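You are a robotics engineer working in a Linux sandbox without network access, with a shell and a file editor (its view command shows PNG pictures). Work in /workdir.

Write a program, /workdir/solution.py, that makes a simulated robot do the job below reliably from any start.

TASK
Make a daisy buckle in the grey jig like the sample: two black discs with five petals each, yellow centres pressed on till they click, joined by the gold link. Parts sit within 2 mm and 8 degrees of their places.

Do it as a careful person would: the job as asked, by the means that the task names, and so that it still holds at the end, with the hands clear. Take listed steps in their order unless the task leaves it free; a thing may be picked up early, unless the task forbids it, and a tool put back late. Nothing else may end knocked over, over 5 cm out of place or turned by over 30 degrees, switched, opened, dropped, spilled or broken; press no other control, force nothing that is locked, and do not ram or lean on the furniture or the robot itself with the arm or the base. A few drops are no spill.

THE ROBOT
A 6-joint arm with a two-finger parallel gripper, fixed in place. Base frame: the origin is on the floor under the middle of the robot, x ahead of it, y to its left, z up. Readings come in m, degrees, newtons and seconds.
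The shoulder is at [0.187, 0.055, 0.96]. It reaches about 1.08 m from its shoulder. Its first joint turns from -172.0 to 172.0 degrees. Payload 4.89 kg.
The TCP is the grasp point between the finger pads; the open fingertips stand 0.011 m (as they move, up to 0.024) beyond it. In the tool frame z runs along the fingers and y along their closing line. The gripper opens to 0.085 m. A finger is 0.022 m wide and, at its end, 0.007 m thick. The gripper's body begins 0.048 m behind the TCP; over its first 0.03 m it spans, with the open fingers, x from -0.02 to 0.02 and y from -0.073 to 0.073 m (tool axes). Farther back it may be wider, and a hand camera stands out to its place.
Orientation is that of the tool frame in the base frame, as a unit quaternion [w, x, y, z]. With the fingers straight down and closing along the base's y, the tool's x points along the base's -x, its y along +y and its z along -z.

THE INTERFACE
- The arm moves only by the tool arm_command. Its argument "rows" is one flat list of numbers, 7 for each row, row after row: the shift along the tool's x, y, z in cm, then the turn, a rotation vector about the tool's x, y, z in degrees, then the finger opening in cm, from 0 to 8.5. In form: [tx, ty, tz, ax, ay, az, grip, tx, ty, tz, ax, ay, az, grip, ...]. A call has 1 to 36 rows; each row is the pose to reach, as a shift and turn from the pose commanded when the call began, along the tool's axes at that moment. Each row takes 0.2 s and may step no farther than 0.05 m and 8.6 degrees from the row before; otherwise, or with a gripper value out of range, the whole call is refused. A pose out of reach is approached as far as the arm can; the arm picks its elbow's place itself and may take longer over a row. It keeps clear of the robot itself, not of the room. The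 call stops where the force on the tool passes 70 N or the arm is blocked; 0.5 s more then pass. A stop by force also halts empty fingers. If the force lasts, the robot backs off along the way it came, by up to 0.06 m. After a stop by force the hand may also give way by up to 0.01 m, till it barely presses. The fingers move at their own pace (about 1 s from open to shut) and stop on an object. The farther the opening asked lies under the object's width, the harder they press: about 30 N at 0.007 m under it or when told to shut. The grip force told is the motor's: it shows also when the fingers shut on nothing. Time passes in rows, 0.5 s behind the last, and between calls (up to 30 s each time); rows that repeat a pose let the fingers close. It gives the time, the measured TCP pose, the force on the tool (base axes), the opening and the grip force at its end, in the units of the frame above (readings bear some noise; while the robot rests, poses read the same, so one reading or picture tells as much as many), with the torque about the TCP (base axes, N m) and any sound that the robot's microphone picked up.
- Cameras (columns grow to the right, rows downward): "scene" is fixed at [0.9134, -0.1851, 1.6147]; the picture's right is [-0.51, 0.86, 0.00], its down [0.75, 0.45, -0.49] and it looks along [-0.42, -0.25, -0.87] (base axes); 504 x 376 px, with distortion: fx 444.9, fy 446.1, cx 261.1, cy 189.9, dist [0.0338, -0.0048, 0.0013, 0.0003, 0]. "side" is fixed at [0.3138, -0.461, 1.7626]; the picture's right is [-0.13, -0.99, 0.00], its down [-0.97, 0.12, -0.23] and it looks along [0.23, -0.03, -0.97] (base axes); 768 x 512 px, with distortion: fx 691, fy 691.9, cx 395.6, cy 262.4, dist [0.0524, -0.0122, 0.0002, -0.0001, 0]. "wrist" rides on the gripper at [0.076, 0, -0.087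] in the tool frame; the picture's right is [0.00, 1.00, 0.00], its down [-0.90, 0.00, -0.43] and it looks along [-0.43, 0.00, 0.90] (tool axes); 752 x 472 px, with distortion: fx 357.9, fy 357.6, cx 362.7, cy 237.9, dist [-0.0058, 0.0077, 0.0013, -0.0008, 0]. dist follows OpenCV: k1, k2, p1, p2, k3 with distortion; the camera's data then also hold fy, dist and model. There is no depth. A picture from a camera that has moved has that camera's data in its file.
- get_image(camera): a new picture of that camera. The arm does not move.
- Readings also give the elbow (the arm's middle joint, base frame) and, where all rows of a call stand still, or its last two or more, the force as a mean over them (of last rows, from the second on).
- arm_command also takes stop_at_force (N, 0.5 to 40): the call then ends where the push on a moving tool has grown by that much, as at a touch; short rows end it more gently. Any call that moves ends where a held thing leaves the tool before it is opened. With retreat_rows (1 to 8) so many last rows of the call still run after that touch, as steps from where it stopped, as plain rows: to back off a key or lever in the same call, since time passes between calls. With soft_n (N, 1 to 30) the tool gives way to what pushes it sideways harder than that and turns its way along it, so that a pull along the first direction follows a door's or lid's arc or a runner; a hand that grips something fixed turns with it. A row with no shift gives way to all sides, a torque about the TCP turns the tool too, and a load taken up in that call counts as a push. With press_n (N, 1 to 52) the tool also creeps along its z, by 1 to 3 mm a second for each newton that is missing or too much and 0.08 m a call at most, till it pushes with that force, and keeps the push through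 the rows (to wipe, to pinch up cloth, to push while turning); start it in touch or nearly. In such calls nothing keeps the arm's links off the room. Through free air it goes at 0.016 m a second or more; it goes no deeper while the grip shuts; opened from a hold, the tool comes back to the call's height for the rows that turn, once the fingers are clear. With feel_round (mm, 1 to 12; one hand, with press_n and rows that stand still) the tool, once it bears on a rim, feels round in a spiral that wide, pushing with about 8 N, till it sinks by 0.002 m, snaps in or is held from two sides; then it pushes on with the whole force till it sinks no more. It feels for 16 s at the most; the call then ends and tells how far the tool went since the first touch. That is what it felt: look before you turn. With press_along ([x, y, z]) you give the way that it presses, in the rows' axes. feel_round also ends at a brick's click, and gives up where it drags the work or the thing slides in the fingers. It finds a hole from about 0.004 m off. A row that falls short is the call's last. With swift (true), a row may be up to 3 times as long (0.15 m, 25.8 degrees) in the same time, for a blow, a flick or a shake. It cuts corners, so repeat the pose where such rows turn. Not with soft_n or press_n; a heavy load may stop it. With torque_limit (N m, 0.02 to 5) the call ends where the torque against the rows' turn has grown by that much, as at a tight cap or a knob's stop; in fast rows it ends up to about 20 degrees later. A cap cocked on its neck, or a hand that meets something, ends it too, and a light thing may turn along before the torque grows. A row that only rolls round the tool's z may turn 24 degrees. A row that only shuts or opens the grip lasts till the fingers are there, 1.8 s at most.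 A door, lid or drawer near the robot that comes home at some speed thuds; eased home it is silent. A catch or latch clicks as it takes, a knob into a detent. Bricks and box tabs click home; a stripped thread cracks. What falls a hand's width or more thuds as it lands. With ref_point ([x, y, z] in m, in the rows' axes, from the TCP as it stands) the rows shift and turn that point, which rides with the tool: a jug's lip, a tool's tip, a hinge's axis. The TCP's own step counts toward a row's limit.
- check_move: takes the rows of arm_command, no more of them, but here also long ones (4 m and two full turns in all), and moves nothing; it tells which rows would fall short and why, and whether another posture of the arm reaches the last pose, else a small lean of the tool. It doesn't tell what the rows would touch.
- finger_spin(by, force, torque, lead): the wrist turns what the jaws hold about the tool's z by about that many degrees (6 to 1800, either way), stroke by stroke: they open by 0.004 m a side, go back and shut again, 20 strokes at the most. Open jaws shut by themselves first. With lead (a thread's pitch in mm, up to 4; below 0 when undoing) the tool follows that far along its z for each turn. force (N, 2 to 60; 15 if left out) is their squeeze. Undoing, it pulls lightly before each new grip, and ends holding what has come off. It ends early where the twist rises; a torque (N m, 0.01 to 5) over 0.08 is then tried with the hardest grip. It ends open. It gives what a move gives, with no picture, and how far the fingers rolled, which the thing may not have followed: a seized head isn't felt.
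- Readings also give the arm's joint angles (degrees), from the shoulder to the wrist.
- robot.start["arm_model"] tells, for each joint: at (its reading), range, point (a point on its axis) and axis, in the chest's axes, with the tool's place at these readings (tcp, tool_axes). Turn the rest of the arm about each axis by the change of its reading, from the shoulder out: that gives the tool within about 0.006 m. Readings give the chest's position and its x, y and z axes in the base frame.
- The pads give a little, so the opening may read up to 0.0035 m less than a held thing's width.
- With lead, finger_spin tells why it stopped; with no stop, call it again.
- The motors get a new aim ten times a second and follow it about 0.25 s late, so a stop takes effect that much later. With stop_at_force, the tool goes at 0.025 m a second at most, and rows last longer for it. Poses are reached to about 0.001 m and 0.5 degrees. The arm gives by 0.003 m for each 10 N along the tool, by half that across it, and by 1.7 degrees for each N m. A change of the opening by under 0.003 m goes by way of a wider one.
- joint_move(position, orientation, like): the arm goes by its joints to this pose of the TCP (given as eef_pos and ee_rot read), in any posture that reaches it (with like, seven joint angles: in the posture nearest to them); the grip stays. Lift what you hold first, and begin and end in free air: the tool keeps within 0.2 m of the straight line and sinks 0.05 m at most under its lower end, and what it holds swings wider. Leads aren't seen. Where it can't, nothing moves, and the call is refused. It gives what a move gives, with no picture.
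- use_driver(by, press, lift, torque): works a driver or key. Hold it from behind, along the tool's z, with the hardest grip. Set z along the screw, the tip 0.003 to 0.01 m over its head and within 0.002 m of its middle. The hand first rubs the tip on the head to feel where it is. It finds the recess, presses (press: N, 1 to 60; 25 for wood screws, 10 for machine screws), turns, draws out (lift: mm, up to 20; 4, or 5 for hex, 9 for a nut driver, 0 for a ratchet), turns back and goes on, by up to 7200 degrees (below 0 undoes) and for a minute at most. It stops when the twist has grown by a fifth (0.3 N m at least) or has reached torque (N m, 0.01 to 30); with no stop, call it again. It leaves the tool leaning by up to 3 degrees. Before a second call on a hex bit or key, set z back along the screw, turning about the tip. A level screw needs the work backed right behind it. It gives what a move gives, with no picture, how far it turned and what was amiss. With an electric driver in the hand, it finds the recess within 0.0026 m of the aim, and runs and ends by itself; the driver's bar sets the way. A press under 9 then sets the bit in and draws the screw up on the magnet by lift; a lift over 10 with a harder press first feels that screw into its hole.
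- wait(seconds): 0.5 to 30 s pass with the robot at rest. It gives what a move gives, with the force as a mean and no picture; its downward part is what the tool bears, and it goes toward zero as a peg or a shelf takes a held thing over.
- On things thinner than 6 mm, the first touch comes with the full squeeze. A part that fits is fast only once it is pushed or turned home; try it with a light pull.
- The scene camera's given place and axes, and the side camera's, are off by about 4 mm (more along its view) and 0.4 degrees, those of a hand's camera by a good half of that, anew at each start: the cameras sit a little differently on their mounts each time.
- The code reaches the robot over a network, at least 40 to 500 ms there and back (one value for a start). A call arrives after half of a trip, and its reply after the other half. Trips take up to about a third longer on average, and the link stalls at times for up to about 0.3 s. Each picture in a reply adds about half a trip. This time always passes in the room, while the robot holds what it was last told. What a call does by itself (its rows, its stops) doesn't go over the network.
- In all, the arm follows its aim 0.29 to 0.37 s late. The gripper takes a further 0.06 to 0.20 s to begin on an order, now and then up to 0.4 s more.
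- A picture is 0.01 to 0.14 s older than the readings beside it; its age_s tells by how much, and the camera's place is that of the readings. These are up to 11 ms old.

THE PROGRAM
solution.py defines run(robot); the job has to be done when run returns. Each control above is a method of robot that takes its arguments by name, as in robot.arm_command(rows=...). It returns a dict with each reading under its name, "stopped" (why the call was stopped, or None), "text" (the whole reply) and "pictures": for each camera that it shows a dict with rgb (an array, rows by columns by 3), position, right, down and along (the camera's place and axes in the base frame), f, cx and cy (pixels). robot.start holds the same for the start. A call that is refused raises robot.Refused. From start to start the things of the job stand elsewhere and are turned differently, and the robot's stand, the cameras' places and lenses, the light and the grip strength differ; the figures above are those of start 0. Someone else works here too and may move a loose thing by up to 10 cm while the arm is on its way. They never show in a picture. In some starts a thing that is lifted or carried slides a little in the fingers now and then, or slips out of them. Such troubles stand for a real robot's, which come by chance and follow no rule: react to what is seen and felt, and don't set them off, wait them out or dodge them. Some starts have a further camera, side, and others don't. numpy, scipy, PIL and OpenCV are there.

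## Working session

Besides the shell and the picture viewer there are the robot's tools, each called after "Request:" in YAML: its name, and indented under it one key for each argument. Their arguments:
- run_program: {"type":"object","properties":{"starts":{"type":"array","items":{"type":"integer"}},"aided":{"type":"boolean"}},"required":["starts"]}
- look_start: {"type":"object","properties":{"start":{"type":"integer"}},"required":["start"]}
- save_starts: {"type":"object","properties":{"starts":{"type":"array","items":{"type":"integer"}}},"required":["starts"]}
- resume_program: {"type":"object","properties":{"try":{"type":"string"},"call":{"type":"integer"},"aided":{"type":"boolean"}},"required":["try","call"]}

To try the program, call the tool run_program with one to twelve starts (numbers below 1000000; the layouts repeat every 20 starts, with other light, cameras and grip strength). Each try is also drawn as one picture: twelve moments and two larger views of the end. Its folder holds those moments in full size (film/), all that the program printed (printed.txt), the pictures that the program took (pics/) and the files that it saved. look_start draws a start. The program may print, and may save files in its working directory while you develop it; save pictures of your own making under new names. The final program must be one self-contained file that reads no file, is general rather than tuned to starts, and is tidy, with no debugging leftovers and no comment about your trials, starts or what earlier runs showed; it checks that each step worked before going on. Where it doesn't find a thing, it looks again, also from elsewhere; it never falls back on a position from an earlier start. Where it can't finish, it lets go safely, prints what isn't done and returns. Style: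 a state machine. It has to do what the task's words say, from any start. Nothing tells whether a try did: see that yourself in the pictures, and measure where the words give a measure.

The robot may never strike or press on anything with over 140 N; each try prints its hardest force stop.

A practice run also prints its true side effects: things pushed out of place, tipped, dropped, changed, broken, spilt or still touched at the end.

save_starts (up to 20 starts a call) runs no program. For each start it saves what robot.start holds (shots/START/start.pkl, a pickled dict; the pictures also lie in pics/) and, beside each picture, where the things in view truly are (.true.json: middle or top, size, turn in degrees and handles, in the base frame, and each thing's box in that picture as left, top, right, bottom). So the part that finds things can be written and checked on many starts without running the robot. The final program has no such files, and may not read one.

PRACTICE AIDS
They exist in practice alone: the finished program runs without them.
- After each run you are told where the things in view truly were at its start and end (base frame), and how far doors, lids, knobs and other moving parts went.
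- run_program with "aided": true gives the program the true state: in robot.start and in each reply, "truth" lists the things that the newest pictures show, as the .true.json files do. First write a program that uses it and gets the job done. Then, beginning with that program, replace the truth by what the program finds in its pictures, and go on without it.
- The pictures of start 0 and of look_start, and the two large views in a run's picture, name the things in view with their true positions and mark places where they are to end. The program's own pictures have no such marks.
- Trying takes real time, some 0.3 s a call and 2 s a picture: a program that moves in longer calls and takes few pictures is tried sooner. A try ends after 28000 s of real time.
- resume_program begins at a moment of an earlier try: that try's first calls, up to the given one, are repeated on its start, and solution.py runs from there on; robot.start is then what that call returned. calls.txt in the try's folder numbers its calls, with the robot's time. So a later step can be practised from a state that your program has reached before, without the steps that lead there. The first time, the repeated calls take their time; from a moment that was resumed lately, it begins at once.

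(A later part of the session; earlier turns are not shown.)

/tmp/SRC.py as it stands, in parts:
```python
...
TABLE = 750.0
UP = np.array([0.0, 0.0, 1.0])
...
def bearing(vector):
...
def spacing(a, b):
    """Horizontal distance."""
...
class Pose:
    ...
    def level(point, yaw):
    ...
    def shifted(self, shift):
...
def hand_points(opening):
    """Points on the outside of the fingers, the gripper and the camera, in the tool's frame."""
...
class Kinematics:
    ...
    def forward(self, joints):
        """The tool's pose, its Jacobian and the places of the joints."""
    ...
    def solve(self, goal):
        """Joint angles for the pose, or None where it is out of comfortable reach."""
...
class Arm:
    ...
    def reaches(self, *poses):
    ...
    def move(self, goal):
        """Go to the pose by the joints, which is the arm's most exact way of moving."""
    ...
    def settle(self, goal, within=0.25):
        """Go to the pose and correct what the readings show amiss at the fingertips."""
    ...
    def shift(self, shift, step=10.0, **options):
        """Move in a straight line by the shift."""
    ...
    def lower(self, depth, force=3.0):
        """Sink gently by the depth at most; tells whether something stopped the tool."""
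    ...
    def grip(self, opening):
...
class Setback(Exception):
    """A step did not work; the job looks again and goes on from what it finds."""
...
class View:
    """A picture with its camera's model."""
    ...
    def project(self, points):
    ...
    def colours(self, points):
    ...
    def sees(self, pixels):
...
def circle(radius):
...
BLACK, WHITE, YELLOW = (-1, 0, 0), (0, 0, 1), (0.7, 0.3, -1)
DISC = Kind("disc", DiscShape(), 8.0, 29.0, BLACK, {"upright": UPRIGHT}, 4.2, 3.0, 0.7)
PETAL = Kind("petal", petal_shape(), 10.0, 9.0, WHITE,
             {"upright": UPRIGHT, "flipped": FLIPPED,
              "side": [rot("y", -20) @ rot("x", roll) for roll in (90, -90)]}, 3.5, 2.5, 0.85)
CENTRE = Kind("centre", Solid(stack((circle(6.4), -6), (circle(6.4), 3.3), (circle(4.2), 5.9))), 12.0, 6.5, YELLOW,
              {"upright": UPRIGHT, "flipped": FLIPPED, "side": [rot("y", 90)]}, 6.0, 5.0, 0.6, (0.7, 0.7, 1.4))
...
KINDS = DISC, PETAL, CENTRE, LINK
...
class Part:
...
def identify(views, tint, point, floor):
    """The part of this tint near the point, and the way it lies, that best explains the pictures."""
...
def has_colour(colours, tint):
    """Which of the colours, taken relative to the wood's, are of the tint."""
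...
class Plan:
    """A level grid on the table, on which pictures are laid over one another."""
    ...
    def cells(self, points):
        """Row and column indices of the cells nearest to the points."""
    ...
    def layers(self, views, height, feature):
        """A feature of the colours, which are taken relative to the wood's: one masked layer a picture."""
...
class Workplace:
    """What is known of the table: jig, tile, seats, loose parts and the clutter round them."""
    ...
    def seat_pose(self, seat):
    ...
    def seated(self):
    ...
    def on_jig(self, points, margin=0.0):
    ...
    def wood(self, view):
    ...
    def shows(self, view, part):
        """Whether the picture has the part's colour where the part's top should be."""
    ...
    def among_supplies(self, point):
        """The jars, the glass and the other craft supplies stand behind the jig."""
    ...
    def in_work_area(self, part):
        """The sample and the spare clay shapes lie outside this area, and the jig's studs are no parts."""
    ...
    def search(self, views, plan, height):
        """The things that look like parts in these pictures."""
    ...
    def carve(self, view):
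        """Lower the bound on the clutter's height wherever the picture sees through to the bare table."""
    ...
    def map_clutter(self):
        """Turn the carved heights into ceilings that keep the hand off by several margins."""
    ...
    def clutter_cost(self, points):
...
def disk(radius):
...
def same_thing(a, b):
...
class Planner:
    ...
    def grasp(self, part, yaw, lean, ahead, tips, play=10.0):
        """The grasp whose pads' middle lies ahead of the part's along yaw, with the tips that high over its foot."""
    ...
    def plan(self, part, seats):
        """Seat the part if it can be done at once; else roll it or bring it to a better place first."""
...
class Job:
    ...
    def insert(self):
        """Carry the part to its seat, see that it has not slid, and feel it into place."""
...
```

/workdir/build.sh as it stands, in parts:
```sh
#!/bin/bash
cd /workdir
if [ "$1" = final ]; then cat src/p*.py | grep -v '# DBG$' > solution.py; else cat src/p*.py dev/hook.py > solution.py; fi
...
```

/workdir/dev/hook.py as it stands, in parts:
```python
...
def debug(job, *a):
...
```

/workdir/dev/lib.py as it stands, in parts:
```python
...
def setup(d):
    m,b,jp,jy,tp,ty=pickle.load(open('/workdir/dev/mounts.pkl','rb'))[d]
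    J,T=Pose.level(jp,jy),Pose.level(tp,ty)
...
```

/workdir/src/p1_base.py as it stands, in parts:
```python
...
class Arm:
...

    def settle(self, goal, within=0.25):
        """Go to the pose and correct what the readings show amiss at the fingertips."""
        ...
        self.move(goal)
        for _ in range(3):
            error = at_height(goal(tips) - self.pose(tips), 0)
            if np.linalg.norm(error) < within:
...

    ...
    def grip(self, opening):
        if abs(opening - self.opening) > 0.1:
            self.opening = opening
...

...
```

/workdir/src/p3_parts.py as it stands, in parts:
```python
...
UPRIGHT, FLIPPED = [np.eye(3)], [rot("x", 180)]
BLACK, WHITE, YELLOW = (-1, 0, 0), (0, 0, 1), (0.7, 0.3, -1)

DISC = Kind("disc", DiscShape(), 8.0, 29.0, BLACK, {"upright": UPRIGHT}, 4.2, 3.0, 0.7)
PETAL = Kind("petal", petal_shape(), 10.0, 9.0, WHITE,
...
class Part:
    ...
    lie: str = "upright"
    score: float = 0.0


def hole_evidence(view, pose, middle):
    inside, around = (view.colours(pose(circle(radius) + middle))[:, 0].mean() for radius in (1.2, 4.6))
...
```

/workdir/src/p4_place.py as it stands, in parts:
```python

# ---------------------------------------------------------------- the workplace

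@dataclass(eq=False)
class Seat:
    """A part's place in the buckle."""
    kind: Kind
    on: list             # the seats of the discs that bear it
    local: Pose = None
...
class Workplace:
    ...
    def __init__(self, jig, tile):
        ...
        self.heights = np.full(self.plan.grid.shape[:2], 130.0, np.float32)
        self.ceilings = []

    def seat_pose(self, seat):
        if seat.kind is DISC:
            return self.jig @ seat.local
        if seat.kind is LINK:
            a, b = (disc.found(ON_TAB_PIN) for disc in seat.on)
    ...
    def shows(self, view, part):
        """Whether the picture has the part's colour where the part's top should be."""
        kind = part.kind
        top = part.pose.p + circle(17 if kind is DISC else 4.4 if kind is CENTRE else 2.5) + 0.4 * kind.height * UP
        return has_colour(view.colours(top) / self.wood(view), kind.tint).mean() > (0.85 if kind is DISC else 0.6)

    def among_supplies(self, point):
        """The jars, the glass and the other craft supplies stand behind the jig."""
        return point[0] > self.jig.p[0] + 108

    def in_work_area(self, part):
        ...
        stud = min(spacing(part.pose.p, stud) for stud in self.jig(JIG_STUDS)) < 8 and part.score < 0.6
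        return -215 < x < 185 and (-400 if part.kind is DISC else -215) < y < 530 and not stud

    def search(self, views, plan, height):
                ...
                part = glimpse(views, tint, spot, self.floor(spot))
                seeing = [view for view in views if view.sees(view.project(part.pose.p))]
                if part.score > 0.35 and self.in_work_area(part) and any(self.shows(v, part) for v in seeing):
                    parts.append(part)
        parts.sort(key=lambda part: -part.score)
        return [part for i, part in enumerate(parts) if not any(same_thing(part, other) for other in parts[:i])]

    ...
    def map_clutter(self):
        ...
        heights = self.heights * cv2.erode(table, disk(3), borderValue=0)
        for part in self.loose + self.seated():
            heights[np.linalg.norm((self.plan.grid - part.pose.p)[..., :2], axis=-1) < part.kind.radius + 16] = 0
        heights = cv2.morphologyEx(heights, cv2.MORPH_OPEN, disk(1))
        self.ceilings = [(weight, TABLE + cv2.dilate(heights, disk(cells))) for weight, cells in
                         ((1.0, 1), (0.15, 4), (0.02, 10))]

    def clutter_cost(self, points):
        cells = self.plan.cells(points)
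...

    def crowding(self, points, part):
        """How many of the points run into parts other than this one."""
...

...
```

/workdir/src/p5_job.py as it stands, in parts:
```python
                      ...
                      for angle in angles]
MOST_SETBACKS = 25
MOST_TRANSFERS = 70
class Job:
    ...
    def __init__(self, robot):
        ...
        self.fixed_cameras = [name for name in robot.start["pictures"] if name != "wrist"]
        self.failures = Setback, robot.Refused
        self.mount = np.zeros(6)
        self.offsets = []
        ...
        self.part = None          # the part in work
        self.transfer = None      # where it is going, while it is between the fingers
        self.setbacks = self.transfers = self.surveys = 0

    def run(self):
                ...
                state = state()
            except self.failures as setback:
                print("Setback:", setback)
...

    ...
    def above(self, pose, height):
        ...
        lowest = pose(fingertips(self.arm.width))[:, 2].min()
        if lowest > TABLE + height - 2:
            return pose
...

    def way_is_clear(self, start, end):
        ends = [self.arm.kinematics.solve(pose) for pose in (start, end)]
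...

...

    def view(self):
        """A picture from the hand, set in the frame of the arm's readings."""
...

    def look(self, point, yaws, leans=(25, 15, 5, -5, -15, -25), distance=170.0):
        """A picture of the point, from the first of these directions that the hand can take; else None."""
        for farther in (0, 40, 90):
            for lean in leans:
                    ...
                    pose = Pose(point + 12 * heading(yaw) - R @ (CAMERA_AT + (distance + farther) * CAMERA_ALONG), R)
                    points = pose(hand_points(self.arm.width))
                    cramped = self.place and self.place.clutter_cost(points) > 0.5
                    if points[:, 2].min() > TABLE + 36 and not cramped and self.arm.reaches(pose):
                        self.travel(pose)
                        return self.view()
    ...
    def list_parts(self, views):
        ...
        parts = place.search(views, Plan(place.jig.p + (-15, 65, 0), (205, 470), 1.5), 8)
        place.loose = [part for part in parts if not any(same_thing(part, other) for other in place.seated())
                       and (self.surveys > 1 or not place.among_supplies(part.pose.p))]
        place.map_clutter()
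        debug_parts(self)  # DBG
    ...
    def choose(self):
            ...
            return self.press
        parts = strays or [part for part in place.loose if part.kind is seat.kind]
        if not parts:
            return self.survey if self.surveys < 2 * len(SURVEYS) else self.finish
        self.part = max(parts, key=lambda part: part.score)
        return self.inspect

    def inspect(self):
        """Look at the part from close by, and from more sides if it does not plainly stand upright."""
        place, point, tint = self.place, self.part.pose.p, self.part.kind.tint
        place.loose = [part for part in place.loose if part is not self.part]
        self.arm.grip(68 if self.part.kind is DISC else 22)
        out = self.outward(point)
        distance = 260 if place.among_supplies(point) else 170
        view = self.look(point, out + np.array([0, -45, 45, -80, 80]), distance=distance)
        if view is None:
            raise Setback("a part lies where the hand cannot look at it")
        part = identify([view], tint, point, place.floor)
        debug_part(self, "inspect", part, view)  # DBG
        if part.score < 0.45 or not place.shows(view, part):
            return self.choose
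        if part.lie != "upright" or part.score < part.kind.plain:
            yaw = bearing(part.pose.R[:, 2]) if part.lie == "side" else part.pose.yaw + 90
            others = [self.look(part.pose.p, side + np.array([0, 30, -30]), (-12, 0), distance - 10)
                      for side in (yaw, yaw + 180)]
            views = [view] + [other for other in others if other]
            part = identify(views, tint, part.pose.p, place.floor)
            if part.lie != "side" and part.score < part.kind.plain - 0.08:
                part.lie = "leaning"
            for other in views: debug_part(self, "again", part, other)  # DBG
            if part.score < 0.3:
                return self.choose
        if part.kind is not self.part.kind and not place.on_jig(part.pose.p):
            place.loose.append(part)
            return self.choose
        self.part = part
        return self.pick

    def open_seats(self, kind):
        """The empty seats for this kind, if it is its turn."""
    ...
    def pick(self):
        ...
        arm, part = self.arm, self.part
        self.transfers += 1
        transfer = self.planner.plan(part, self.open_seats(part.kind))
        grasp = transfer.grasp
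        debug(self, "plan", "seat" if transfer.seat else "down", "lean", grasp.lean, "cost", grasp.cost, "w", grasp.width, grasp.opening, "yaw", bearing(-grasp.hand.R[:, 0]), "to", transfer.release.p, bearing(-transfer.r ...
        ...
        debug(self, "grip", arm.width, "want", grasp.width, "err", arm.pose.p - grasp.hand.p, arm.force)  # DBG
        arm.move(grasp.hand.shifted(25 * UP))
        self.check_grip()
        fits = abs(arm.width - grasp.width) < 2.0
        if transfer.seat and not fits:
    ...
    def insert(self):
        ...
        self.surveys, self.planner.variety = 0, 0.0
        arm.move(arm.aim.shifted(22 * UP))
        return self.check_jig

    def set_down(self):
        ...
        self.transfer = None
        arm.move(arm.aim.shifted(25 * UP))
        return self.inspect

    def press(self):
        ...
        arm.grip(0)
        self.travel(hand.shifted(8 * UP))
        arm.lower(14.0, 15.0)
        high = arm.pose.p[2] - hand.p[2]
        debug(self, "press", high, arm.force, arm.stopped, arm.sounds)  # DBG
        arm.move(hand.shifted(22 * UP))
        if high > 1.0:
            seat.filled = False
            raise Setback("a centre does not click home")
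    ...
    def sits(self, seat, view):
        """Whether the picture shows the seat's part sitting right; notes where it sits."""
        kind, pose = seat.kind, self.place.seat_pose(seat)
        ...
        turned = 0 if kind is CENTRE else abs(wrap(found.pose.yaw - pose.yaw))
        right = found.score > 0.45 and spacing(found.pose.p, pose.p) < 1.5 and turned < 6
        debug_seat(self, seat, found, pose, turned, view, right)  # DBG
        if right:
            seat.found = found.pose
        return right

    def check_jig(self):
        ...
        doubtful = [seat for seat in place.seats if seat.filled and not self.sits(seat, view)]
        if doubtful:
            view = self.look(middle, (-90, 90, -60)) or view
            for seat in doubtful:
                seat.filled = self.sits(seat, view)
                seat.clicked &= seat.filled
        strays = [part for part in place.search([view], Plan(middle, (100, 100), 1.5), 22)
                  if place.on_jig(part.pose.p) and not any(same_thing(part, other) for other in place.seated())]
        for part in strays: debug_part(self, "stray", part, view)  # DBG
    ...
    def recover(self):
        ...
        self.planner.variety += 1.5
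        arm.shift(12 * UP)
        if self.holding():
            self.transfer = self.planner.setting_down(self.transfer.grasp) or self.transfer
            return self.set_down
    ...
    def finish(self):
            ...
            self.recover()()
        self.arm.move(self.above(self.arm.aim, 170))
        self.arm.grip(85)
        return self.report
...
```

```bash
cd /workdir && cat >> dev/lib.py <<'E'
def runviews(d):
    V=json.load(open(f'/workdir/runs/{d}/views.json'))
    fs=[f for f in sorted(glob.glob(f'/workdir/runs/{d}/pics/*_wrist.png'),key=lambda f:int(os.path.basename(f).split('_')[0])) if not os.path.basename(f).startswith('000_')]
    for e,f in zip(V,fs): e['file']=f
    return V
def rview(e,mount=None):
    return View(dict(e['pic'],rgb=cv2.imread(e['file'])[...,::-1].copy()),np.array(e['mount'] if mount is None else mount),e['width'])
def runplace(d):
    import re
    t=open(f'/workdir/runs/{d}/printed.txt').read()
    f=lambda w:[float(x) for x in re.findall(r'-?\d+\.?\d*',re.findall(r'\] '+w+r' (\[.*)',t)[-1])]
    j,ti=f('jig'),f('tile')
    return Workplace(Pose.level(j[:3],j[3]),Pose.level(ti[:3],ti[3])),np.array(j[5:11])
KN={k.name:k for k in KINDS}
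def rpart(q): return Part(KN[q['kind']],Pose(np.array(q['p']),np.array(q['R'])))
E
cat > /tmp/h.py <<'E'
import sys; sys.path.insert(0,'/workdir/dev')
from lib import *
def feat(W,v,part):
    top=v.colours(part.pose.p+circle(2.5)+4*UP)/W.wood(v)
    ring=v.colours(part.pose(circle(1)*[13.5,10.5,0]))/W.wood(v)
    return np.median(top,0),np.median(top[:,2])/np.percentile(ring[:,2],[50,75])
for d in dataset():
    L,m,b,J,T,ground=setup(d); W=Workplace(J,T); A=[]
    for e in L:
        if e['name']!='inspect' or 'petal' not in e['t']['name']: continue
        t=e['t']
        if not any(u['name']==t['name'] and np.linalg.norm(np.subtract(u['centre'],t['centre']))<0.002 for u in e['truth']): continue
        v=mkview(e,m,b); a,c=feat(W,v,Part(PETAL,Pose.level(tpos(t),t['yaw']))); A.append([*a,*c])
    A=np.array(A)
    e=[e for e in L if e['name']=='jig'][1]; v=mkview(e,m,b)
    jig=np.median(v.colours(J(np.array([(x,y,11) for x in range(-80,81,10) for y in (-37,37)])))/W.wood(v),0)
    print(d[-7:],A.min(0),A.max(0)[:3],'jig',jig)
for d in ('017_start40','017_start21'):
    V=runviews(d); W,m=runplace(d); A={True:[],False:[]}
    for e in V:
        for q in e.get('parts',[]):
            if q['what']=='inspect' and q['kind']=='petal':
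                p=rpart(q); a,c=feat(W,rview(e),p); A[bool(W.on_jig(p.pose.p) or W.among_supplies(p.pose.p+[20,0,0]))].append([*a,*c])
    print(d,'real',np.min(A[False],0),np.max(A[False],0)); print('phantom',np.percentile(A[True],[0,50,80,90,100],axis=0))
E
python3 /tmp/h.py
```

```text
_start2 [0.78 0.91 1.19 1.32 1.17] [1.07 1.27 1.72] jig [0.86 0.96 1.2 ]
_start3 [0.92 1.08 1.45 1.38 1.19] [1.22 1.44 1.95] jig [0.84 0.94 1.19]
_start5 [0.91 1.07 1.41 1.39 1.19] [1.15 1.36 1.82] jig [0.84 0.94 1.18]
_start6 [0.87 1.02 1.35 1.32 1.14] [1.17 1.39 1.88] jig [0.89 0.99 1.26]
_start7 [0.88 1.03 1.36 1.33 1.19] [1.05 1.24 1.65] jig [0.86 0.96 1.19]
_start8 [0.88 1.03 1.35 1.34 1.22] [1.13 1.35 1.79] jig [0.87 0.97 1.22]
_start9 [0.99 1.16 1.53 1.41 1.24] [1.23 1.45 1.94] jig [0.86 0.97 1.21]
start11 [0.91 1.07 1.38 1.31 1.2 ] [1.14 1.33 1.74] jig [0.86 0.96 1.18]
start13 [0.94 1.1  1.43 1.37 1.19] [1.11 1.32 1.76] jig [0.88 0.98 1.22]
start14 [0.91 1.06 1.39 1.37 1.3 ] [1.15 1.36 1.82] jig [0.87 0.97 1.2 ]
start15 [0.92 1.06 1.36 1.36 1.25] [1.13 1.34 1.82] jig [0.85 0.94 1.17]
start16 [0.88 1.03 1.36 1.36 1.22] [1.03 1.21 1.64] jig [0.85 0.95 1.21]
start18 [0.87 1.01 1.33 1.36 1.13] [1.14 1.38 1.88] jig [0.85 0.94 1.19]Traceback (most recent call last):
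  File "/tmp/h.py", line 17, in <module>
    print(d[-7:],A.min(0),A.max(0)[:3],'jig',jig)
                 ~~~~~^^^
    return umr_minimum(a, axis, None, out, keepdims, initial, where)
ValueError: zero-size array to reduction operation minimum which has no identity
```

```bash
cd /workdir && sed -i 's/^for d in dataset():/for d in []:/' /tmp/h.py && python3 /tmp/h.py
```

```text
017_start40 real [0.92 1.08 1.43 1.35 1.3 ] [1.18 1.38 1.85 1.89 1.82]
phantom [[0.37 0.44 0.61 0.68 0.54]
 [0.83 0.93 1.18 1.   0.97]
 [0.86 0.97 1.23 1.03 0.99]
 [0.88 0.98 1.25 1.1  1.  ]
 [1.1  1.23 1.65 3.35 2.87]]
017_start21 real [0.94 1.1  1.46 1.34 1.28] [1.1  1.28 1.69 2.19 2.08]
phantom [[0.55 0.61 0.78 0.75 0.69]
 [0.88 0.98 1.23 0.99 0.97]
 [0.9  1.   1.26 1.   0.99]
 [0.92 1.01 1.26 1.16 1.02]
 [0.97 1.01 1.28 1.82 1.14]]
```

```bash
cd /workdir && cat > /tmp/h.py <<'E'
import sys; sys.path.insert(0,'/workdir/dev')
from lib import *
ims=[]
for d in ('017_start40','017_start21'):
    V=runviews(d); W,m=runplace(d); vs=[rview(e,m) for e in V[:13]]
    for v in vs: W.carve(v)
    P=Plan(W.jig.p+(0,80,0),(280,520),4/3)
    top=P.layers(vs[:7],0,lambda c:c[...,0]).mean(0).filled(0)
    H=cv2.resize(W.heights,top.shape[::-1],interpolation=cv2.INTER_NEAREST)
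    a=cv2.cvtColor(u8(top*170),cv2.COLOR_GRAY2BGR); b=cv2.applyColorMap(u8(H*1.95),cv2.COLORMAP_JET)
    for im in (a,b):
        for x in (80,108): im[:,int((280+x)*0.75)]=(255,255,255)
    ims+= [a[::-1],b[::-1]]
cv2.imwrite('v/a.png',np.hstack(ims))
E
python3 /tmp/h.py
```

```text
(no output)
```

View /workdir/v/a.png

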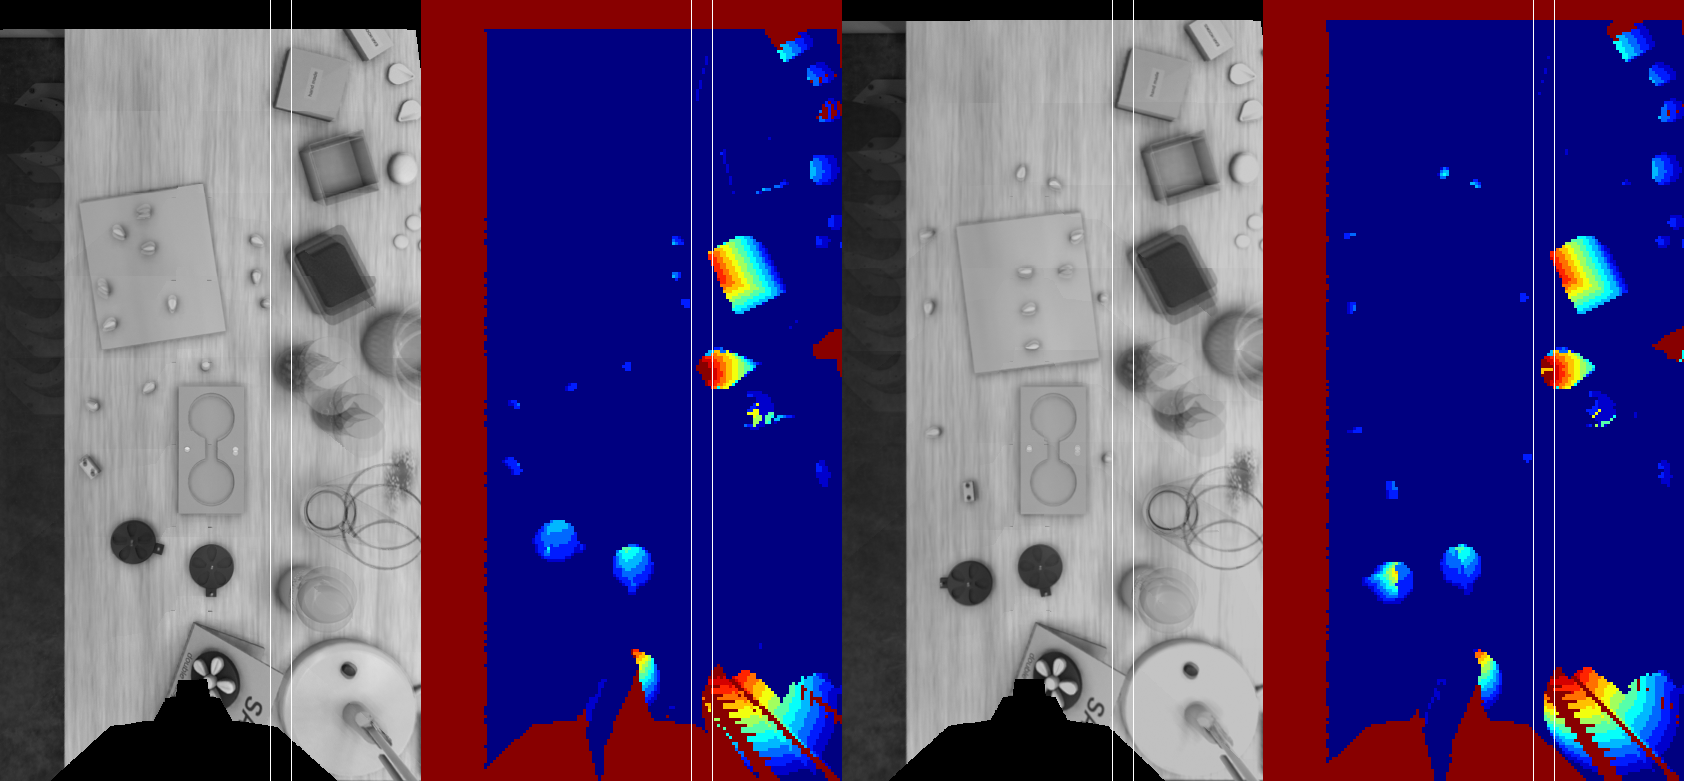

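```bash
cd /workdir && python3 - <<'E'
import json,glob
for s in (17,4):
  for f in glob.glob(f'shots/{s}/pics/*.true.json'):
    for t in json.load(open(f))['things']:
        if t['name'] in('sample easel','gift box lid'): print(s,t)
E
grep -h -i "easel\|timer\|jar\|glass" -r runs/*/printed.txt | head -3; python3 - <<'E'
import sys; sys.path.insert(0,'/workdir/dev')
from lib import *
for d in dataset():
    L,m,b,J,T,ground=setup(d)
    S={}
    for e in L:
        for t in e['truth']:
            if t['name'] not in NAMES: S[t['name']]=t
    print(d[-7:],J.p.round(),round(J.yaw,1),[(n,(1000*np.array(t['centre'])-J.p).round().tolist(),t['size'],t['yaw'],t['foot_top_z'][1]) for n,t in S.items() if 'tile' not in n])
E
```

```text
17 {'name': 'sample easel', 'centre': [0.634, -0.66, 0.787], 'size': [0.17, 0.1, 0.073], 'yaw': -120.0, 'tilt': 0, 'foot_top_z': [0.75, 0.823], 'box': [135, 268, 301, 403]}
17 {'name': 'sample easel', 'centre': [0.634, -0.66, 0.787], 'size': [0.17, 0.1, 0.073], 'yaw': -120.0, 'tilt': 0, 'foot_top_z': [0.75, 0.823], 'box': [584, 226, 715, 348]}
17 {'name': 'sample easel', 'centre': [0.634, -0.66, 0.787], 'size': [0.17, 0.1, 0.073], 'yaw': -120.0, 'tilt': 0, 'foot_top_z': [0.75, 0.823], 'box': [76, 310, 184, 364]}
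4 {'name': 'gift box lid', 'centre': [0.865, 0.075, 0.756], 'size': [0.079, 0.079, 0.012], 'yaw': 76.0, 'tilt': 0, 'foot_top_z': [0.75, 0.762], 'box': [307, 347, 381, 408]}
4 {'name': 'gift box lid', 'centre': [0.865, 0.075, 0.756], 'size': [0.079, 0.079, 0.012], 'yaw': 76.0, 'tilt': 0, 'foot_top_z': [0.75, 0.762], 'box': [122, 37, 189, 98]}
4 {'name': 'gift box lid', 'centre': [0.865, 0.075, 0.756], 'size': [0.079, 0.079, 0.012], 'yaw': 76.0, 'tilt': 0, 'foot_top_z': [0.75, 0.762], 'box': [348, 353, 404, 387]}
[{'name': 'black buckle disc', 'centre': [0.635, -0.422, 0.767], 'size': [0.069, 0.058, 0.014], 'yaw': -90.0, 'tilt': 1, 'foot_top_z': [0.759, 0.775]}, {'name': 'black buckle disc', 'centre': [0.636, -0.62, 0.757], 'size': [0.069, 0.058, 0.014], 'yaw': -90.0, 'tilt': 0, 'foot_top_z': [0.75, 0.764]}, {'name': 'gold link', 'centre': [0.477, -0.482, 0.754], 'size': [0.026, 0.013, 0.009], 'yaw': 128.0, 'tilt': 0, 'foot_top_z': [0.75, 0.759]}, {'name': 'yellow daisy centre', 'centre': [0.707, -0.264, 0.756], 'size': [0.013, 0.013, 0.012], 'yaw': 98.0, 'tilt': 0, 'foot_top_z': [0.75, 0.762]}, {'name': 'yellow daisy centre', 'centre': [0.636, -0.416, 0.775], 'size': [0.013, 0.013, 0.012], 'yaw': -3.0, 'tilt': 1, 'foot_top_z': [0.769, 0.782]}, {'name': 'bead jar', 'centre': [0.75, -0.352, 0.784], 'size': [0.06, 0.06, 0.068], 'yaw': 82.0, 'tilt': 0, 'foot_top_z': [0.75, 0.818]}]Traceback (most recent call last):
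  File "<stdin>", line 9, in <module>
KeyError: 'size'
```

```bash
cd /workdir && python3 - <<'E'
import sys; sys.path.insert(0,'/workdir/dev')
from lib import *
import collections
A=collections.defaultdict(list)
for d in dataset():
    L,m,b,J,T,ground=setup(d)
    S={}
    for e in L:
        for t in e['truth']:
            if t['name'] not in NAMES and 'size' in t: S.setdefault((t['name'],tuple(np.round(t['centre'],2))),t)
    for t in S.values(): A[t['name']].append([*(1000*np.array(t['centre'])-J.p)[:2],*1000*np.array(t['size'][:2]),t['yaw'],1000*t['foot_top_z'][1]-750])
    print(round(J.yaw,1),end=' ')
print()
for n,v in A.items():
    v=np.array(v); print(f'{n:22s}',len(v),v.min(0).round(),v.max(0).round())
E
```

```text
90.1 90.0 90.0 90.0 90.0 90.0 90.0 90.0 90.1 90.1 90.0 90.0 90.1 90.0 
bead jar lid           17 [115. 102.  54.  54.  73.  71.] [138. 124.  54.  54.  94.  72.]
petal tile             14 [-56. 213. 200. 165. -95.   6.] [-29. 262. 200. 165. -84.   6.]
sample easel           14 [ -55. -327.  170.  100. -112.   73.] [  -5. -321.  170.  100. -108.   73.]
gift box               8 [160. 374.  70.  70. 107.  26.] [160. 375.  70.  70. 107.  26.]
rinse glass            4 [153. -81.  80.  78.  90.  92.] [153. -80.  80.  78.  90.  92.]
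gift box lid           3 [130. 485.  79.  79.  76.  12.] [130. 485.  79.  79.  76.  12.]
findings jar lid       1 [160.  52.  48.  48.  82.  56.] [160.  52.  48.  48.  82.  56.]
bead jar               3 [115. 108.  60.  60.  82.  68.] [138. 124.  60.  60.  94.  68.]
baking timer           1 [ 120. -185.   62.   62.  114.   34.] [ 120. -185.   62.   62.  114.   34.]
```

```bash
cd /workdir && cat > /tmp/h.py <<'E'
import sys; sys.path.insert(0,'/workdir/dev')
from lib import *
def feat(v,part):
    k=part.kind
    top=part.pose.p + circle(17 if k is DISC else 4.4 if k is CENTRE else 2.5) + 0.4*k.height*UP
    ring=part.pose.p+circle(k.radius+(9 if k is DISC else 6))
    a,b=(np.log(v.colours(p))@k.tint for p in (top,ring))
    return np.median(a)-np.percentile(b,[50,65,80])
def show(W,vs,TR=None):
    P=Plan(W.jig.p+(-15,65,0),(205,470),1.5); out=[]
    for p in W.search(vs,P,8):
        see=[v for v in vs if v.sees(v.project(p.pose.p+circle(p.kind.radius))).all()]
        if not see: out.append((p,0,0,np.zeros(3))); continue
        F=np.array([feat(v,p) for v in see]); sh=np.mean([W.shows(v,p) for v in see])
        out.append((p,len(see),sh,np.median(F,0)))
    return out
for d,groups in (('017_start40',[(0,7),(21,28)]),('017_start21',[(0,7),(46,53)])):
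    V=runviews(d); W,m=runplace(d)
    for a,b in groups:
        print(d,a)
        for p,n,sh,F in show(W,[rview(e,m) for e in V[a:b]]): 
            print('  ',p.kind.name,round(p.score,2),(p.pose.p-W.jig.p)[:2].round(),n,round(sh,2),F)
E
python3 /tmp/h.py
```

```text
017_start40 0
   centre 0.83 [ 73. 196.] 2 1.0 [0.66 0.66 0.64]
   centre 0.82 [ -7. 111.] 2 1.0 [0.72 0.71 0.7 ]
   petal 0.81 [-82.  82.] 2 1.0 [0.57 0.54 0.53]
   disc 0.8 [-101. -120.] 1 1.0 [1.22 1.18 1.16]
   petal 0.78 [ 62. 277.] 2 1.0 [0.59 0.56 0.53]
   petal 0.76 [-156.   60.] 2 1.0 [0.62 0.58 0.54]
   petal 0.73 [-87. 316.] 2 1.0 [0.26 0.25 0.24]
   disc 0.72 [   0. -155.] 2 1.0 [1.1  1.09 1.06]
   petal 0.72 [ 61. 231.] 2 1.0 [0.54 0.52 0.5 ]
   petal 0.71 [-81. 268.] 2 1.0 [0.26 0.24 0.22]
   petal 0.68 [-51. 192.] 2 1.0 [0.24 0.23 0.22]
   petal 0.66 [-119.  288.] 2 1.0 [0.26 0.24 0.23]
   petal 0.65 [-132.  166.] 2 1.0 [0.27 0.25 0.23]
   petal 0.6 [-139.  214.] 3 1.0 [0.24 0.24 0.23]
   centre 0.57 [-154.  -28.] 3 1.0 [0.69 0.68 0.5 ]
   centre 0.53 [141. 188.] 3 0.67 [0.49 0.47 0.2 ]
   centre 0.47 [146. 283.] 3 0.33 [0.37 0.33 0.05]
   centre 0.44 [105. 261.] 2 1.0 [0.47 0.46 0.34]
   centre 0.41 [ 166. -165.] 3 0.33 [-0.   -0.01 -0.03]
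   petal 0.4 [152.  53.] 3 0.33 [-0.   -0.11 -0.19]
   disc 0.39 [103. 106.] 2 0.0 [0.65 0.56 0.48]
   centre 0.35 [ 122. -185.] 2 1.0 [ 0.39  0.24 -0.07]
017_start40 21
   centre 0.83 [ 73. 196.] 2 1.0 [0.7  0.69 0.68]
   centre 0.82 [ -7. 111.] 1 1.0 [0.69 0.68 0.68]
   petal 0.8 [-82.  83.] 2 1.0 [0.56 0.54 0.53]
   petal 0.78 [ 61. 278.] 2 1.0 [0.54 0.52 0.49]
   petal 0.78 [-157.   61.] 2 1.0 [0.58 0.55 0.51]
   disc 0.77 [ -82. -197.] 1 1.0 [1.28 1.26 1.21]
   petal 0.74 [ 60. 230.] 3 1.0 [0.56 0.52 0.5 ]
   petal 0.73 [-50. 193.] 2 1.0 [0.25 0.23 0.22]
   petal 0.69 [-81. 268.] 2 1.0 [0.24 0.23 0.22]
   disc 0.68 [ -1. -41.] 1 1.0 [1.08 1.08 1.08]
   petal 0.65 [-87. 317.] 2 1.0 [0.23 0.22 0.21]
   petal 0.62 [-119.  288.] 2 1.0 [0.25 0.24 0.23]
   centre 0.62 [-154.  -27.] 2 1.0 [0.66 0.64 0.3 ]
   petal 0.59 [-132.  166.] 2 1.0 [0.22 0.2  0.19]
   petal 0.54 [ 103. -193.] 2 0.5 [0.71 0.55 0.46]
   centre 0.52 [142. 187.] 2 0.5 [0.3  0.28 0.25]
   petal 0.51 [-139.  213.] 2 1.0 [0.27 0.24 0.22]
   centre 0.43 [121. 223.] 2 0.5 [0.4  0.28 0.05]
   centre 0.43 [ 163. -162.] 2 0.5 [0.17 0.13 0.04]
   centre 0.37 [105. 258.] 3 1.0 [0.46 0.42 0.35]
   disc 0.36 [ 98. 115.] 2 0.0 [0.67 0.62 0.57]
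017_start21 0
   disc 0.83 [ -16. -154.] 2 1.0 [1.08 1.07 1.05]
   disc 0.82 [-108. -175.] 2 1.0 [1.13 1.11 1.08]
   centre 0.8 [ 72. -10.] 3 1.0 [0.67 0.66 0.66]
   centre 0.8 [ 67. 203.] 2 1.0 [0.64 0.62 0.61]
   petal 0.8 [-41. 371.] 2 1.0 [0.55 0.49 0.44]
   petal 0.78 [  4. 354.] 2 1.0 [0.53 0.51 0.49]
   petal 0.77 [-166.  287.] 2 1.0 [0.64 0.63 0.6 ]
   petal 0.77 [-163.  190.] 3 1.0 [0.58 0.56 0.54]
   petal 0.76 [-158.   25.] 2 1.0 [0.54 0.52 0.47]
   petal 0.7 [-32. 186.] 2 1.0 [0.24 0.23 0.22]
   petal 0.65 [ 32. 283.] 2 1.0 [0.27 0.23 0.21]
   petal 0.61 [-36. 235.] 1 1.0 [0.22 0.21 0.21]
   petal 0.6 [ 16. 240.] 2 1.0 [0.18 0.17 0.17]
   centre 0.6 [-108.  -59.] 2 1.0 [0.77 0.75 0.46]
   petal 0.58 [-27. 139.] 1 1.0 [0.23 0.22 0.21]
   centre 0.51 [140. 190.] 3 0.67 [0.43 0.41 0.15]
   centre 0.5 [145. 283.] 3 0.33 [0.38 0.32 0.07]
   centre 0.46 [105. 260.] 2 1.0 [0.45 0.44 0.32]
   petal 0.43 [153.  54.] 3 0.33 [-0.02 -0.06 -0.1 ]
   centre 0.43 [125. 219.] 3 0.67 [ 0.35  0.19 -0.01]
   disc 0.38 [103. 106.] 2 0.0 [0.67 0.59 0.47]
017_start21 46
   petal 0.88 [18. 49.] 2 1.0 [1.1  0.8  0.43]
   petal 0.87 [ 17. -47.] 2 1.0 [1.11 1.01 0.41]
   petal 0.87 [12. 29.] 2 1.0 [1.1  0.54 0.37]
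   centre 0.81 [ 67. 203.] 2 1.0 [0.68 0.66 0.65]
   centre 0.8 [ 73. -11.] 2 1.0 [0.66 0.65 0.64]
   petal 0.74 [-158.   23.] 3 1.0 [0.52 0.49 0.45]
   petal 0.71 [-164.  190.] 2 1.0 [0.56 0.52 0.51]
   petal 0.71 [-31. 186.] 2 1.0 [0.24 0.22 0.2 ]
   petal 0.7 [ 31. 284.] 2 1.0 [0.24 0.21 0.19]
   petal 0.69 [-27. 137.] 2 1.0 [0.23 0.22 0.21]
   petal 0.67 [-36. 233.] 2 1.0 [0.22 0.21 0.2 ]
   petal 0.65 [ 16. 238.] 2 1.0 [0.2  0.2  0.19]
   disc 0.62 [  0. -42.] 1 1.0 [1.03 1.03 1.03]
   centre 0.61 [-110.  -49.] 2 1.0 [0.62 0.61 0.31]
   petal 0.56 [ 104. -193.] 2 0.5 [0.66 0.53 0.44]
   centre 0.51 [143. 187.] 2 0.5 [0.28 0.27 0.24]
   centre 0.41 [114. 236.] 3 0.67 [0.39 0.22 0.09]
   disc 0.38 [109. 110.] 2 0.0 [0.59 0.56 0.53]
   centre 0.37 [104. 260.] 2 1.0 [0.43 0.41 0.27]
```

```bash
cd /workdir && python3 - <<'E'
import re
def sub(f,a,b,n=1):
    s=open(f).read(); assert s.count(a)>=1,(f,a); assert n==0 or s.count(a)==n,(f,a,s.count(a)); open(f,'w').write(s.replace(a,b))
p1,p3,p4,p5=[f'src/{n}.py' for n in('p1_base','p3_parts','p4_place','p5_job')]
# ---- arm
sub(p1,'''    def settle(self, goal, within=0.25):''','''    def settle(self, goal, within=0.3):''')
sub(p1,'''        for _ in range(3):
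            error = at_height''','''        for _ in range(2):
            error = at_height''')
sub(p1,'''        if abs(opening - self.opening) > 0.1:''','''        if abs(opening - self.opening) > 0.9:''')
# ---- parts
sub(p3,'''BLACK, WHITE, YELLOW = (-1, 0, 0), (0, 0, 1), (0.7, 0.3, -1)
''','''BLACK, WHITE, YELLOW = (-1, 0, 0), (0, 0, 1), (0.7, 0.3, -1)
LEAST_CONTRAST = {BLACK: 0.8, WHITE: 0.13, YELLOW: 0.5}
''')
sub(p3,'''    score: float = 0.0

''','''    score: float = 0.0
    sure: bool = False      # whether its kind is known from a close look

''')
# ---- place
sub(p4,'''        self.ceilings = []

''','''        self.ceilings = []
        # The glass and the brown card cannot be told from the table, so whole zones are kept clear.
        x, y, _ = np.moveaxis(self.plan.grid - jig.p, -1, 0)
        self.zones = TABLE + np.select([x > SUPPLIES_FROM, (x > -135) & (y < SAMPLE_FROM)], [105, 85], 0)

''')
sub(p4,'''# ---------------------------------------------------------------- the workplace

''','''# ---------------------------------------------------------------- the workplace

SUPPLIES_FROM = 80.0     # jars, a glass and other supplies stand this far behind the jig's middle
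SAMPLE_FROM = -215.0     # the sample stands on its easel this far to the right of it


''')
sub(p4,'''        """Whether the picture has the part's colour where the part's top should be."""
        kind = part.kind
        top = part.pose.p + circle(17 if kind is DISC else 4.4 if kind is CENTRE else 2.5) + 0.4 * kind.height * UP
        return has_colour(view.colours(top) / self.wood(view), kind.tint).mean() > (0.85 if kind is DISC else 0.6)

    def among_supplies(self, point):
        """The jars, the glass and the other craft supplies stand behind the jig."""
        return point[0] > self.jig.p[0] + 108
''','''        """Whether the picture has the part's colour where its top should be, and not round it."""
        kind, middle = part.kind, part.pose.p
        top = view.colours(middle + circle({DISC: 17, CENTRE: 4.4}.get(kind, 2.5)) + 0.4 * kind.height * UP)
        around = view.colours(middle + circle(kind.radius + 6))
        contrast = np.median(np.log(top) @ kind.tint) - np.median(np.log(around) @ kind.tint)
        coloured = has_colour(top / self.wood(view), kind.tint).mean()
        return contrast > LEAST_CONTRAST[kind.tint] and coloured > (0.85 if kind is DISC else 0.6)

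    def among_supplies(self, point):
        return point[0] > self.jig.p[0] + SUPPLIES_FROM + 15
''')
sub(p4,'''(-400 if part.kind is DISC else -215) < y < 530 and not stud''','''(-400 if part.kind is DISC or x < -135 else SAMPLE_FROM) < y < 530 and not stud''')
sub(p4,'''                seeing = [view for view in views if view.sees(view.project(part.pose.p))]
                if part.score > 0.35 and self.in_work_area(part) and any(self.shows(v, part) for v in seeing):
                    parts.append(part)
''','''                if part.score > (0.5 if self.on_jig(spot) else 0.35) and self.in_work_area(part):
                    votes = [self.shows(view, part) for view in views
                             if view.sees(view.project(part.pose.p + circle(0.8 * part.kind.radius))).all()]
                    if sum(votes) > (0.6 if self.among_supplies(spot) else 0.3) * len(votes):
                        parts.append(part)
''')
sub(p4,'''        for part in self.loose + self.seated():
            heights[np.linalg.norm((self.plan.grid - part.pose.p)[..., :2], axis=-1) < part.kind.radius + 16] = 0
''','''        for part in self.loose + self.seated():
            if part.sure or not self.among_supplies(part.pose.p):
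                heights[np.linalg.norm((self.plan.grid - part.pose.p)[..., :2], axis=-1) < part.kind.radius + 12] = 0
''')
sub(p4,'''        self.ceilings = [(weight, TABLE + cv2.dilate(heights, disk(cells))) for weight, cells in
                         ((1.0, 1), (0.15, 4), (0.02, 10))]
''','''        self.ceilings = [(weight, TABLE + cv2.dilate(heights, disk(cells))) for weight, cells in
                         ((1.0, 1), (0.15, 4), (0.02, 10))]
        self.ceilings += [(0.03, self.zones), (0.15, cv2.erode(np.float32(self.zones), disk(6)))]
''')
sub(p4,'''    def crowding(self''','''    def is_clear(self, points):
        return np.all(points[:, 2] > self.zones[self.plan.cells(points)]) and self.clutter_cost(points) < 0.5

    def crowding(self''')
# ---- job
s=open(p5).read()
a=s.index('    def way_is_clear'); b=s.index('    def view(self)')
s=s[:a]+'''    def is_clear(self, pose, height):
        """Whether the hand keeps that high over the table and off the clutter."""
        points = pose(hand_points(self.arm.width))
        if self.place is None:
            return points[:, 2].min() > TABLE + 80
        return points[:, 2].min() > TABLE + height and self.place.is_clear(points)

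    def way_is_clear(self, start, end):
        ends = [self.arm.kinematics.solve(pose) for pose in (start, end)]
        if ends[0] is None or ends[1] is None:
            return False
        steps = 4 + int(np.abs(ends[1] - ends[0]).max() / 6 + spacing(start.p, end.p) / 20)
        return all(self.is_clear(self.arm.kinematics.forward(joints)[0], 39) for joints in np.linspace(*ends, steps))

    def rise(self, height=TRAVEL_HEIGHTS[0]):
        """Lift the hand straight out of the work, and on to that height."""
        arm = self.arm
        goal = self.above(arm.aim, height)
        if not arm.reaches(goal):
            arm.shift(goal.p - arm.aim.p, 20.0)
            return
        if spacing(goal.p, arm.aim.p) > 1 and arm.reaches(arm.aim.shifted(20 * UP)):
            arm.move(arm.aim.shifted(20 * UP))
        if goal is not arm.aim:
            arm.move(goal)

    def travel(self, goal):
        """Go up, across and down, as low as the things on the table allow."""
        for height in TRAVEL_HEIGHTS if self.place else TRAVEL_HEIGHTS[-2:]:
            over_goal = self.above(goal, height)
            if self.way_is_clear(self.above(self.arm.aim, height), over_goal):
                break
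        if height > 70 and self.place: debug(self, "travel at", height)  # DBG
        self.rise(height)
        if over_goal is not goal:
            self.arm.move(over_goal)
        self.arm.move(goal)

'''+s[b:]
open(p5,'w').write(s)
sub(p5,'''        for farther in (0, 40, 90):''','''        for farther in (0, 12, 45, 95):''')
sub(p5,'''                    points = pose(hand_points(self.arm.width))
                    cramped = self.place and self.place.clutter_cost(points) > 0.5
                    if points[:, 2].min() > TABLE + 36 and not cramped and self.arm.reaches(pose):
''','''                    if self.is_clear(pose, 44) and self.arm.reaches(pose):
''')
sub(p5,'''        if lowest > TABLE + height - 2:''','''        if lowest > TABLE + height - 6:''')
sub(p5,'''MOST_SETBACKS = 25''','''TRAVEL_HEIGHTS = (50, 70, 95, 130, 165)        # of the fingertips over the table
MOST_SETBACKS = 25''')
sub(p5,'''        self.failures = Setback, robot.Refused
''','''        self.refused = robot.Refused
''')
sub(p5,'except self.failures as setback','except (Setback, self.refused) as setback')
sub(p5,'''        place.loose = [part for part in parts if not any(same_thing(part, other) for other in place.seated())
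                       and (self.surveys > 1 or not place.among_supplies(part.pose.p))]
''','''        place.loose = [part for part in parts if not any(same_thing(part, other) for other in place.seated())]
''')
sub(p5,'''        parts = strays or [part for part in place.loose if part.kind is seat.kind]
        if not parts:
            return self.survey if self.surveys < 2 * len(SURVEYS) else self.finish
        self.part = max(parts, key=lambda part: part.score)
''','''        parts = strays or [part for part in place.loose if part.kind.tint == seat.kind.tint
                           and (part.kind is seat.kind or not part.sure)
                           and (self.surveys or part.score > 0.6 or not place.among_supplies(part.pose.p))]
        if not parts:
            return self.survey if self.surveys < 2 * len(SURVEYS) else self.finish
        self.part = max(parts, key=lambda part: part.score - 0.3 * place.among_supplies(part.pose.p))
''')
a=open(p5).read(); i=a.index('    def inspect'); j=a.index('    def open_seats')
a=a[:i]+'''    def inspect(self):
        """Look at the part from close by, and from more sides if it does not plainly stand upright."""
        place, point, tint = self.place, self.part.pose.p, self.part.kind.tint
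        place.loose = [part for part in place.loose if part is not self.part]
        self.arm.grip(68 if tint == BLACK else 22)
        view = self.look(point, self.outward(point) + np.array([0, -45, 45, -80, 80]))
        if view is None:
            raise Setback("a part lies where the hand cannot look at it")
        part = identify([view], tint, point, place.floor)
        debug_part(self, f"inspect {place.shows(view, part)}", part, view)  # DBG
        if part.score < (0.65 if place.among_supplies(point) else 0.45) or not place.shows(view, part):
            return self.choose
        if part.lie != "upright" or part.score < part.kind.plain:
            yaw = bearing(part.pose.R[:, 2]) if part.lie == "side" else part.pose.yaw + 90
            others = [self.look(part.pose.p, side + np.array([0, 30, -30]), (-12, 0), 160) for side in (yaw, yaw + 180)]
            views = [view] + [other for other in others if other]
            part = identify(views, tint, part.pose.p, place.floor)
            if part.lie != "side" and part.score < part.kind.plain - 0.08:
                part.lie = "leaning"
            for other in views: debug_part(self, "again", part, other)  # DBG
            if part.score < 0.3:
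                return self.choose
        part.sure = True
        place.loose = [other for other in place.loose if not same_thing(part, other)] + [part]
        place.map_clutter()
        wanted = self.open_seats(part.kind) or place.on_jig(part.pose.p)
        self.part = part
        return self.pick if wanted else self.choose

'''+a[j:]
open(p5,'w').write(a)
sub(p5,'''        self.transfers += 1
        transfer =''','''        self.transfers += 1
        self.place.loose = [other for other in self.place.loose if other is not part]
        transfer =''')
sub(p5,'''        arm.move(grasp.hand.shifted(25 * UP))
        self.check_grip()
''','''        self.rise()
        self.check_grip()
''')
sub(p5,'''        arm.move(arm.aim.shifted(22 * UP))
        return self.check_jig''','''        self.rise()
        return self.check_jig''')
sub(p5,'''        arm.move(arm.aim.shifted(25 * UP))
        return self.inspect''','''        self.rise()
        return self.inspect''')
sub(p5,'''        arm.lower(14.0, 15.0)
        high = arm.pose.p[2] - hand.p[2]
        debug(self, "press", high, arm.force, arm.stopped, arm.sounds)  # DBG
        arm.move(hand.shifted(22 * UP))
        if high > 1.0:
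''','''        for force in (15.0, 28.0):
            arm.move(hand.shifted(6 * UP))
            arm.sounds.clear()
            arm.lower(6 + 0.45 * force, force)
            high = arm.pose.p[2] - hand.p[2]
            debug(self, "press", high, arm.force, arm.stopped, arm.sounds)  # DBG
            if arm.sounds:
                break
        self.rise()
        if high > 1.0:
''')
sub(p5,'''        self.travel(hand.shifted(8 * UP))
''','''        self.travel(hand.shifted(21 * UP))
''')
sub(p5,'''        right = found.score > 0.45 and spacing(found.pose.p, pose.p) < 1.5 and turned < 6
        debug_seat(self, seat, found, pose, turned, view, right)  # DBG
        if right:
            seat.found = found.pose
        return right
''','''        right = found.score > 0.4 and spacing(found.pose.p, pose.p) < 2.0 and turned < 13
        debug_seat(self, seat, found, pose, turned, view, right)  # DBG
        if right and found.seen > 0.9:
            seat.found = found.pose
        return right or found.seen < 0.6
''')
sub(p5,'''        """Whether the picture shows the seat's part sitting right; notes where it sits."""''','''        """False if the picture shows that the seat's part does not sit right; else notes where it sits."""''')
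sub(p5,'''        if doubtful:
            view = self.look(middle, (-90, 90, -60)) or view
            for seat in doubtful:
                seat.filled = self.sits(seat, view)
                seat.clicked &= seat.filled
''','''        for seat in doubtful:
            second = self.look(place.seat_pose(seat).p, (-60, -90, 60, 90)) or view
            seat.filled = self.sits(seat, second)
            seat.clicked &= seat.filled
''')
sub(p5,'''        arm.shift(12 * UP)
        if self.holding():''','''        arm.shift(12 * UP)
        self.rise()
        if self.holding():''')
sub(p5,'''        self.transfer = None
        arm.move(self.above(arm.aim, 50))
        return self.survey''','''        self.transfer = None
        return self.survey''')
sub(p5,'''        self.arm.move(self.above(self.arm.aim, 170))
''','''        self.rise(170)
''')
E
sed -n '/def measure_jig/,/def list_parts/p' src/p5_job.py | head -20; ./build.sh
```

```text
    def measure_jig(self):
        """Measure the jig from many sides, which also tells how the camera sits on the hand."""
        survey = self.overview(self.rough_jig.p, 0)
        plan = Plan(self.rough_jig.p, (260, 450), 3.0)
        jig, _ = plan.find_slab(survey, JIG_HALF, JIG_TOP)
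        if jig is None:
            raise Setback("the jig is not where it seemed to be")
        self.arm.grip(85)
        out = self.outward(jig.p)
        close = [self.look(jig.p + JIG_TOP * UP, (yaw,), (lean, lean - 8, lean - 16), distance) for yaw, lean, distance in
                 ((out - 130, 10, 230), (-90, 25, 200), (-90, 0, 190), (out, -25, 190), (0, 0, 190), (70, 10, 190))]
        views = survey + [view for view in close if view]
        found = fit(JIG_EDGES, jig, views, reaches=(12, 9, 6, 4), mount=np.zeros(6))
        found = fit(JIG_EDGES, found.pose, views, reaches=(3, 2, 1.5), mount=found.mount)
        debug(self, "jig", found.pose.p, found.pose.yaw, found.score, found.mount, len(views))  # DBG
        if found.score < 0.55:
            raise Setback("the jig's edges do not match")
        self.mount = found.mount
        tile, _ = plan.find_slab(survey, TILE_HALF, TILE_TOP)
        tile = tile and fit(TILE_EDGES, tile, survey, reaches=(6, 4, 2))
1486 solution.py
```

```bash
cd /workdir && python3 - <<'E'
def sub(f,a,b,n=1):
    s=open(f).read(); assert s.count(a)==n,(f,a,s.count(a)); open(f,'w').write(s.replace(a,b))
p5='src/p5_job.py'
sub(p5,'''        self.travel(hand.shifted(21 * UP))
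''','')
sub(p5,'''            arm.move(hand.shifted(6 * UP))
            arm.sounds.clear()
            arm.lower(6 + 0.45 * force, force)
''','''            self.travel(hand.shifted(8 * UP))
            arm.sounds.clear()
            arm.lower(8 + 0.45 * force, force)
''')
E
./build.sh; python3 dev/t_survey.py; cat > /tmp/h.py <<'E'
import sys; sys.path.insert(0,'/workdir/dev')
from lib import *
n=0
for d in dataset():
    L,m,b,J,T,ground=setup(d); W=Workplace(J,T)
    for e in L:
        if e['name']!='inspect': continue
        t=e['t']; k=NAMES[t['name']]
        if not any(u['name']==t['name'] and np.linalg.norm(np.subtract(u['centre'],t['centre']))<0.002 for u in e['truth']): continue
        v=mkview(e,m,b); n+=1
        if not W.shows(v,Part(k,Pose.level(tpos(t),0))): print(d,e['n'],t)
print(n)
E
python3 /tmp/h.py
```

```text
1485 solution.py
_start2 6.6 1.2 min 0.48 miss [] phantom [('petal', 0.59, [129.0, -195.0])] []
_start3 6.7 1.1 min 0.5 miss [] phantom [] []
_start5 4.5 0.9 min 0.55 miss [] phantom [('petal', 0.58, [129.0, -195.0]), ('petal', 0.54, [116.0, -213.0])] ['centre']
_start6 3.1 0.7 min 0.43 miss [(' petal', [10.0, 337.0], 32), (' petal', [10.0, 277.0], 0), ('centre', [68.0, 198.0], 0)] phantom [('petal', 0.55, [130.0, -195.0])] ['centre']
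_start7 3.0 0.6 min 0.39 miss [('centre', [51.0, 175.0], 0)] phantom [('petal', 0.57, [129.0, -195.0])] ['centre']
_start8 4.3 1.4 min 0.53 miss [] phantom [] ['centre']
_start9 4.4 0.9 min 0.59 miss [('centre', [68.0, 198.0], 0), ('e disc', [-133.0, -218.0], 0)] phantom [('petal', 0.61, [135.0, -195.0]), ('petal', 0.49, [129.0, 115.0])] ['centre']
start11 5.3 1.0 min 0.46 miss [] phantom [('petal', 0.59, [129.0, -195.0])] []
start13 5.3 0.9 min 0.51 miss [] phantom [('petal', 0.57, [130.0, -194.0])] ['centre', 'centre']
start14 5.4 1.0 min 0.54 miss [] phantom [('petal', 0.58, [128.0, -194.0])] ['centre']
start15 4.9 0.8 min 0.52 miss [] phantom [('petal', 0.61, [129.0, -194.0])] ['centre']
start16 4.1 0.7 min 0.52 miss [(' petal', [70.0, 198.0], 0)] phantom [('petal', 0.56, [130.0, -194.0])] ['centre']
start18 3.3 0.7 min 0.57 miss [('centre', [73.0, 206.0], 0)] phantom [('petal', 0.57, [129.0, -194.0])] ['centre']
start19 4.1 0.8 min 0.54 miss [] phantom [('petal', 0.56, [127.0, -194.0])] ['centre']
195
```

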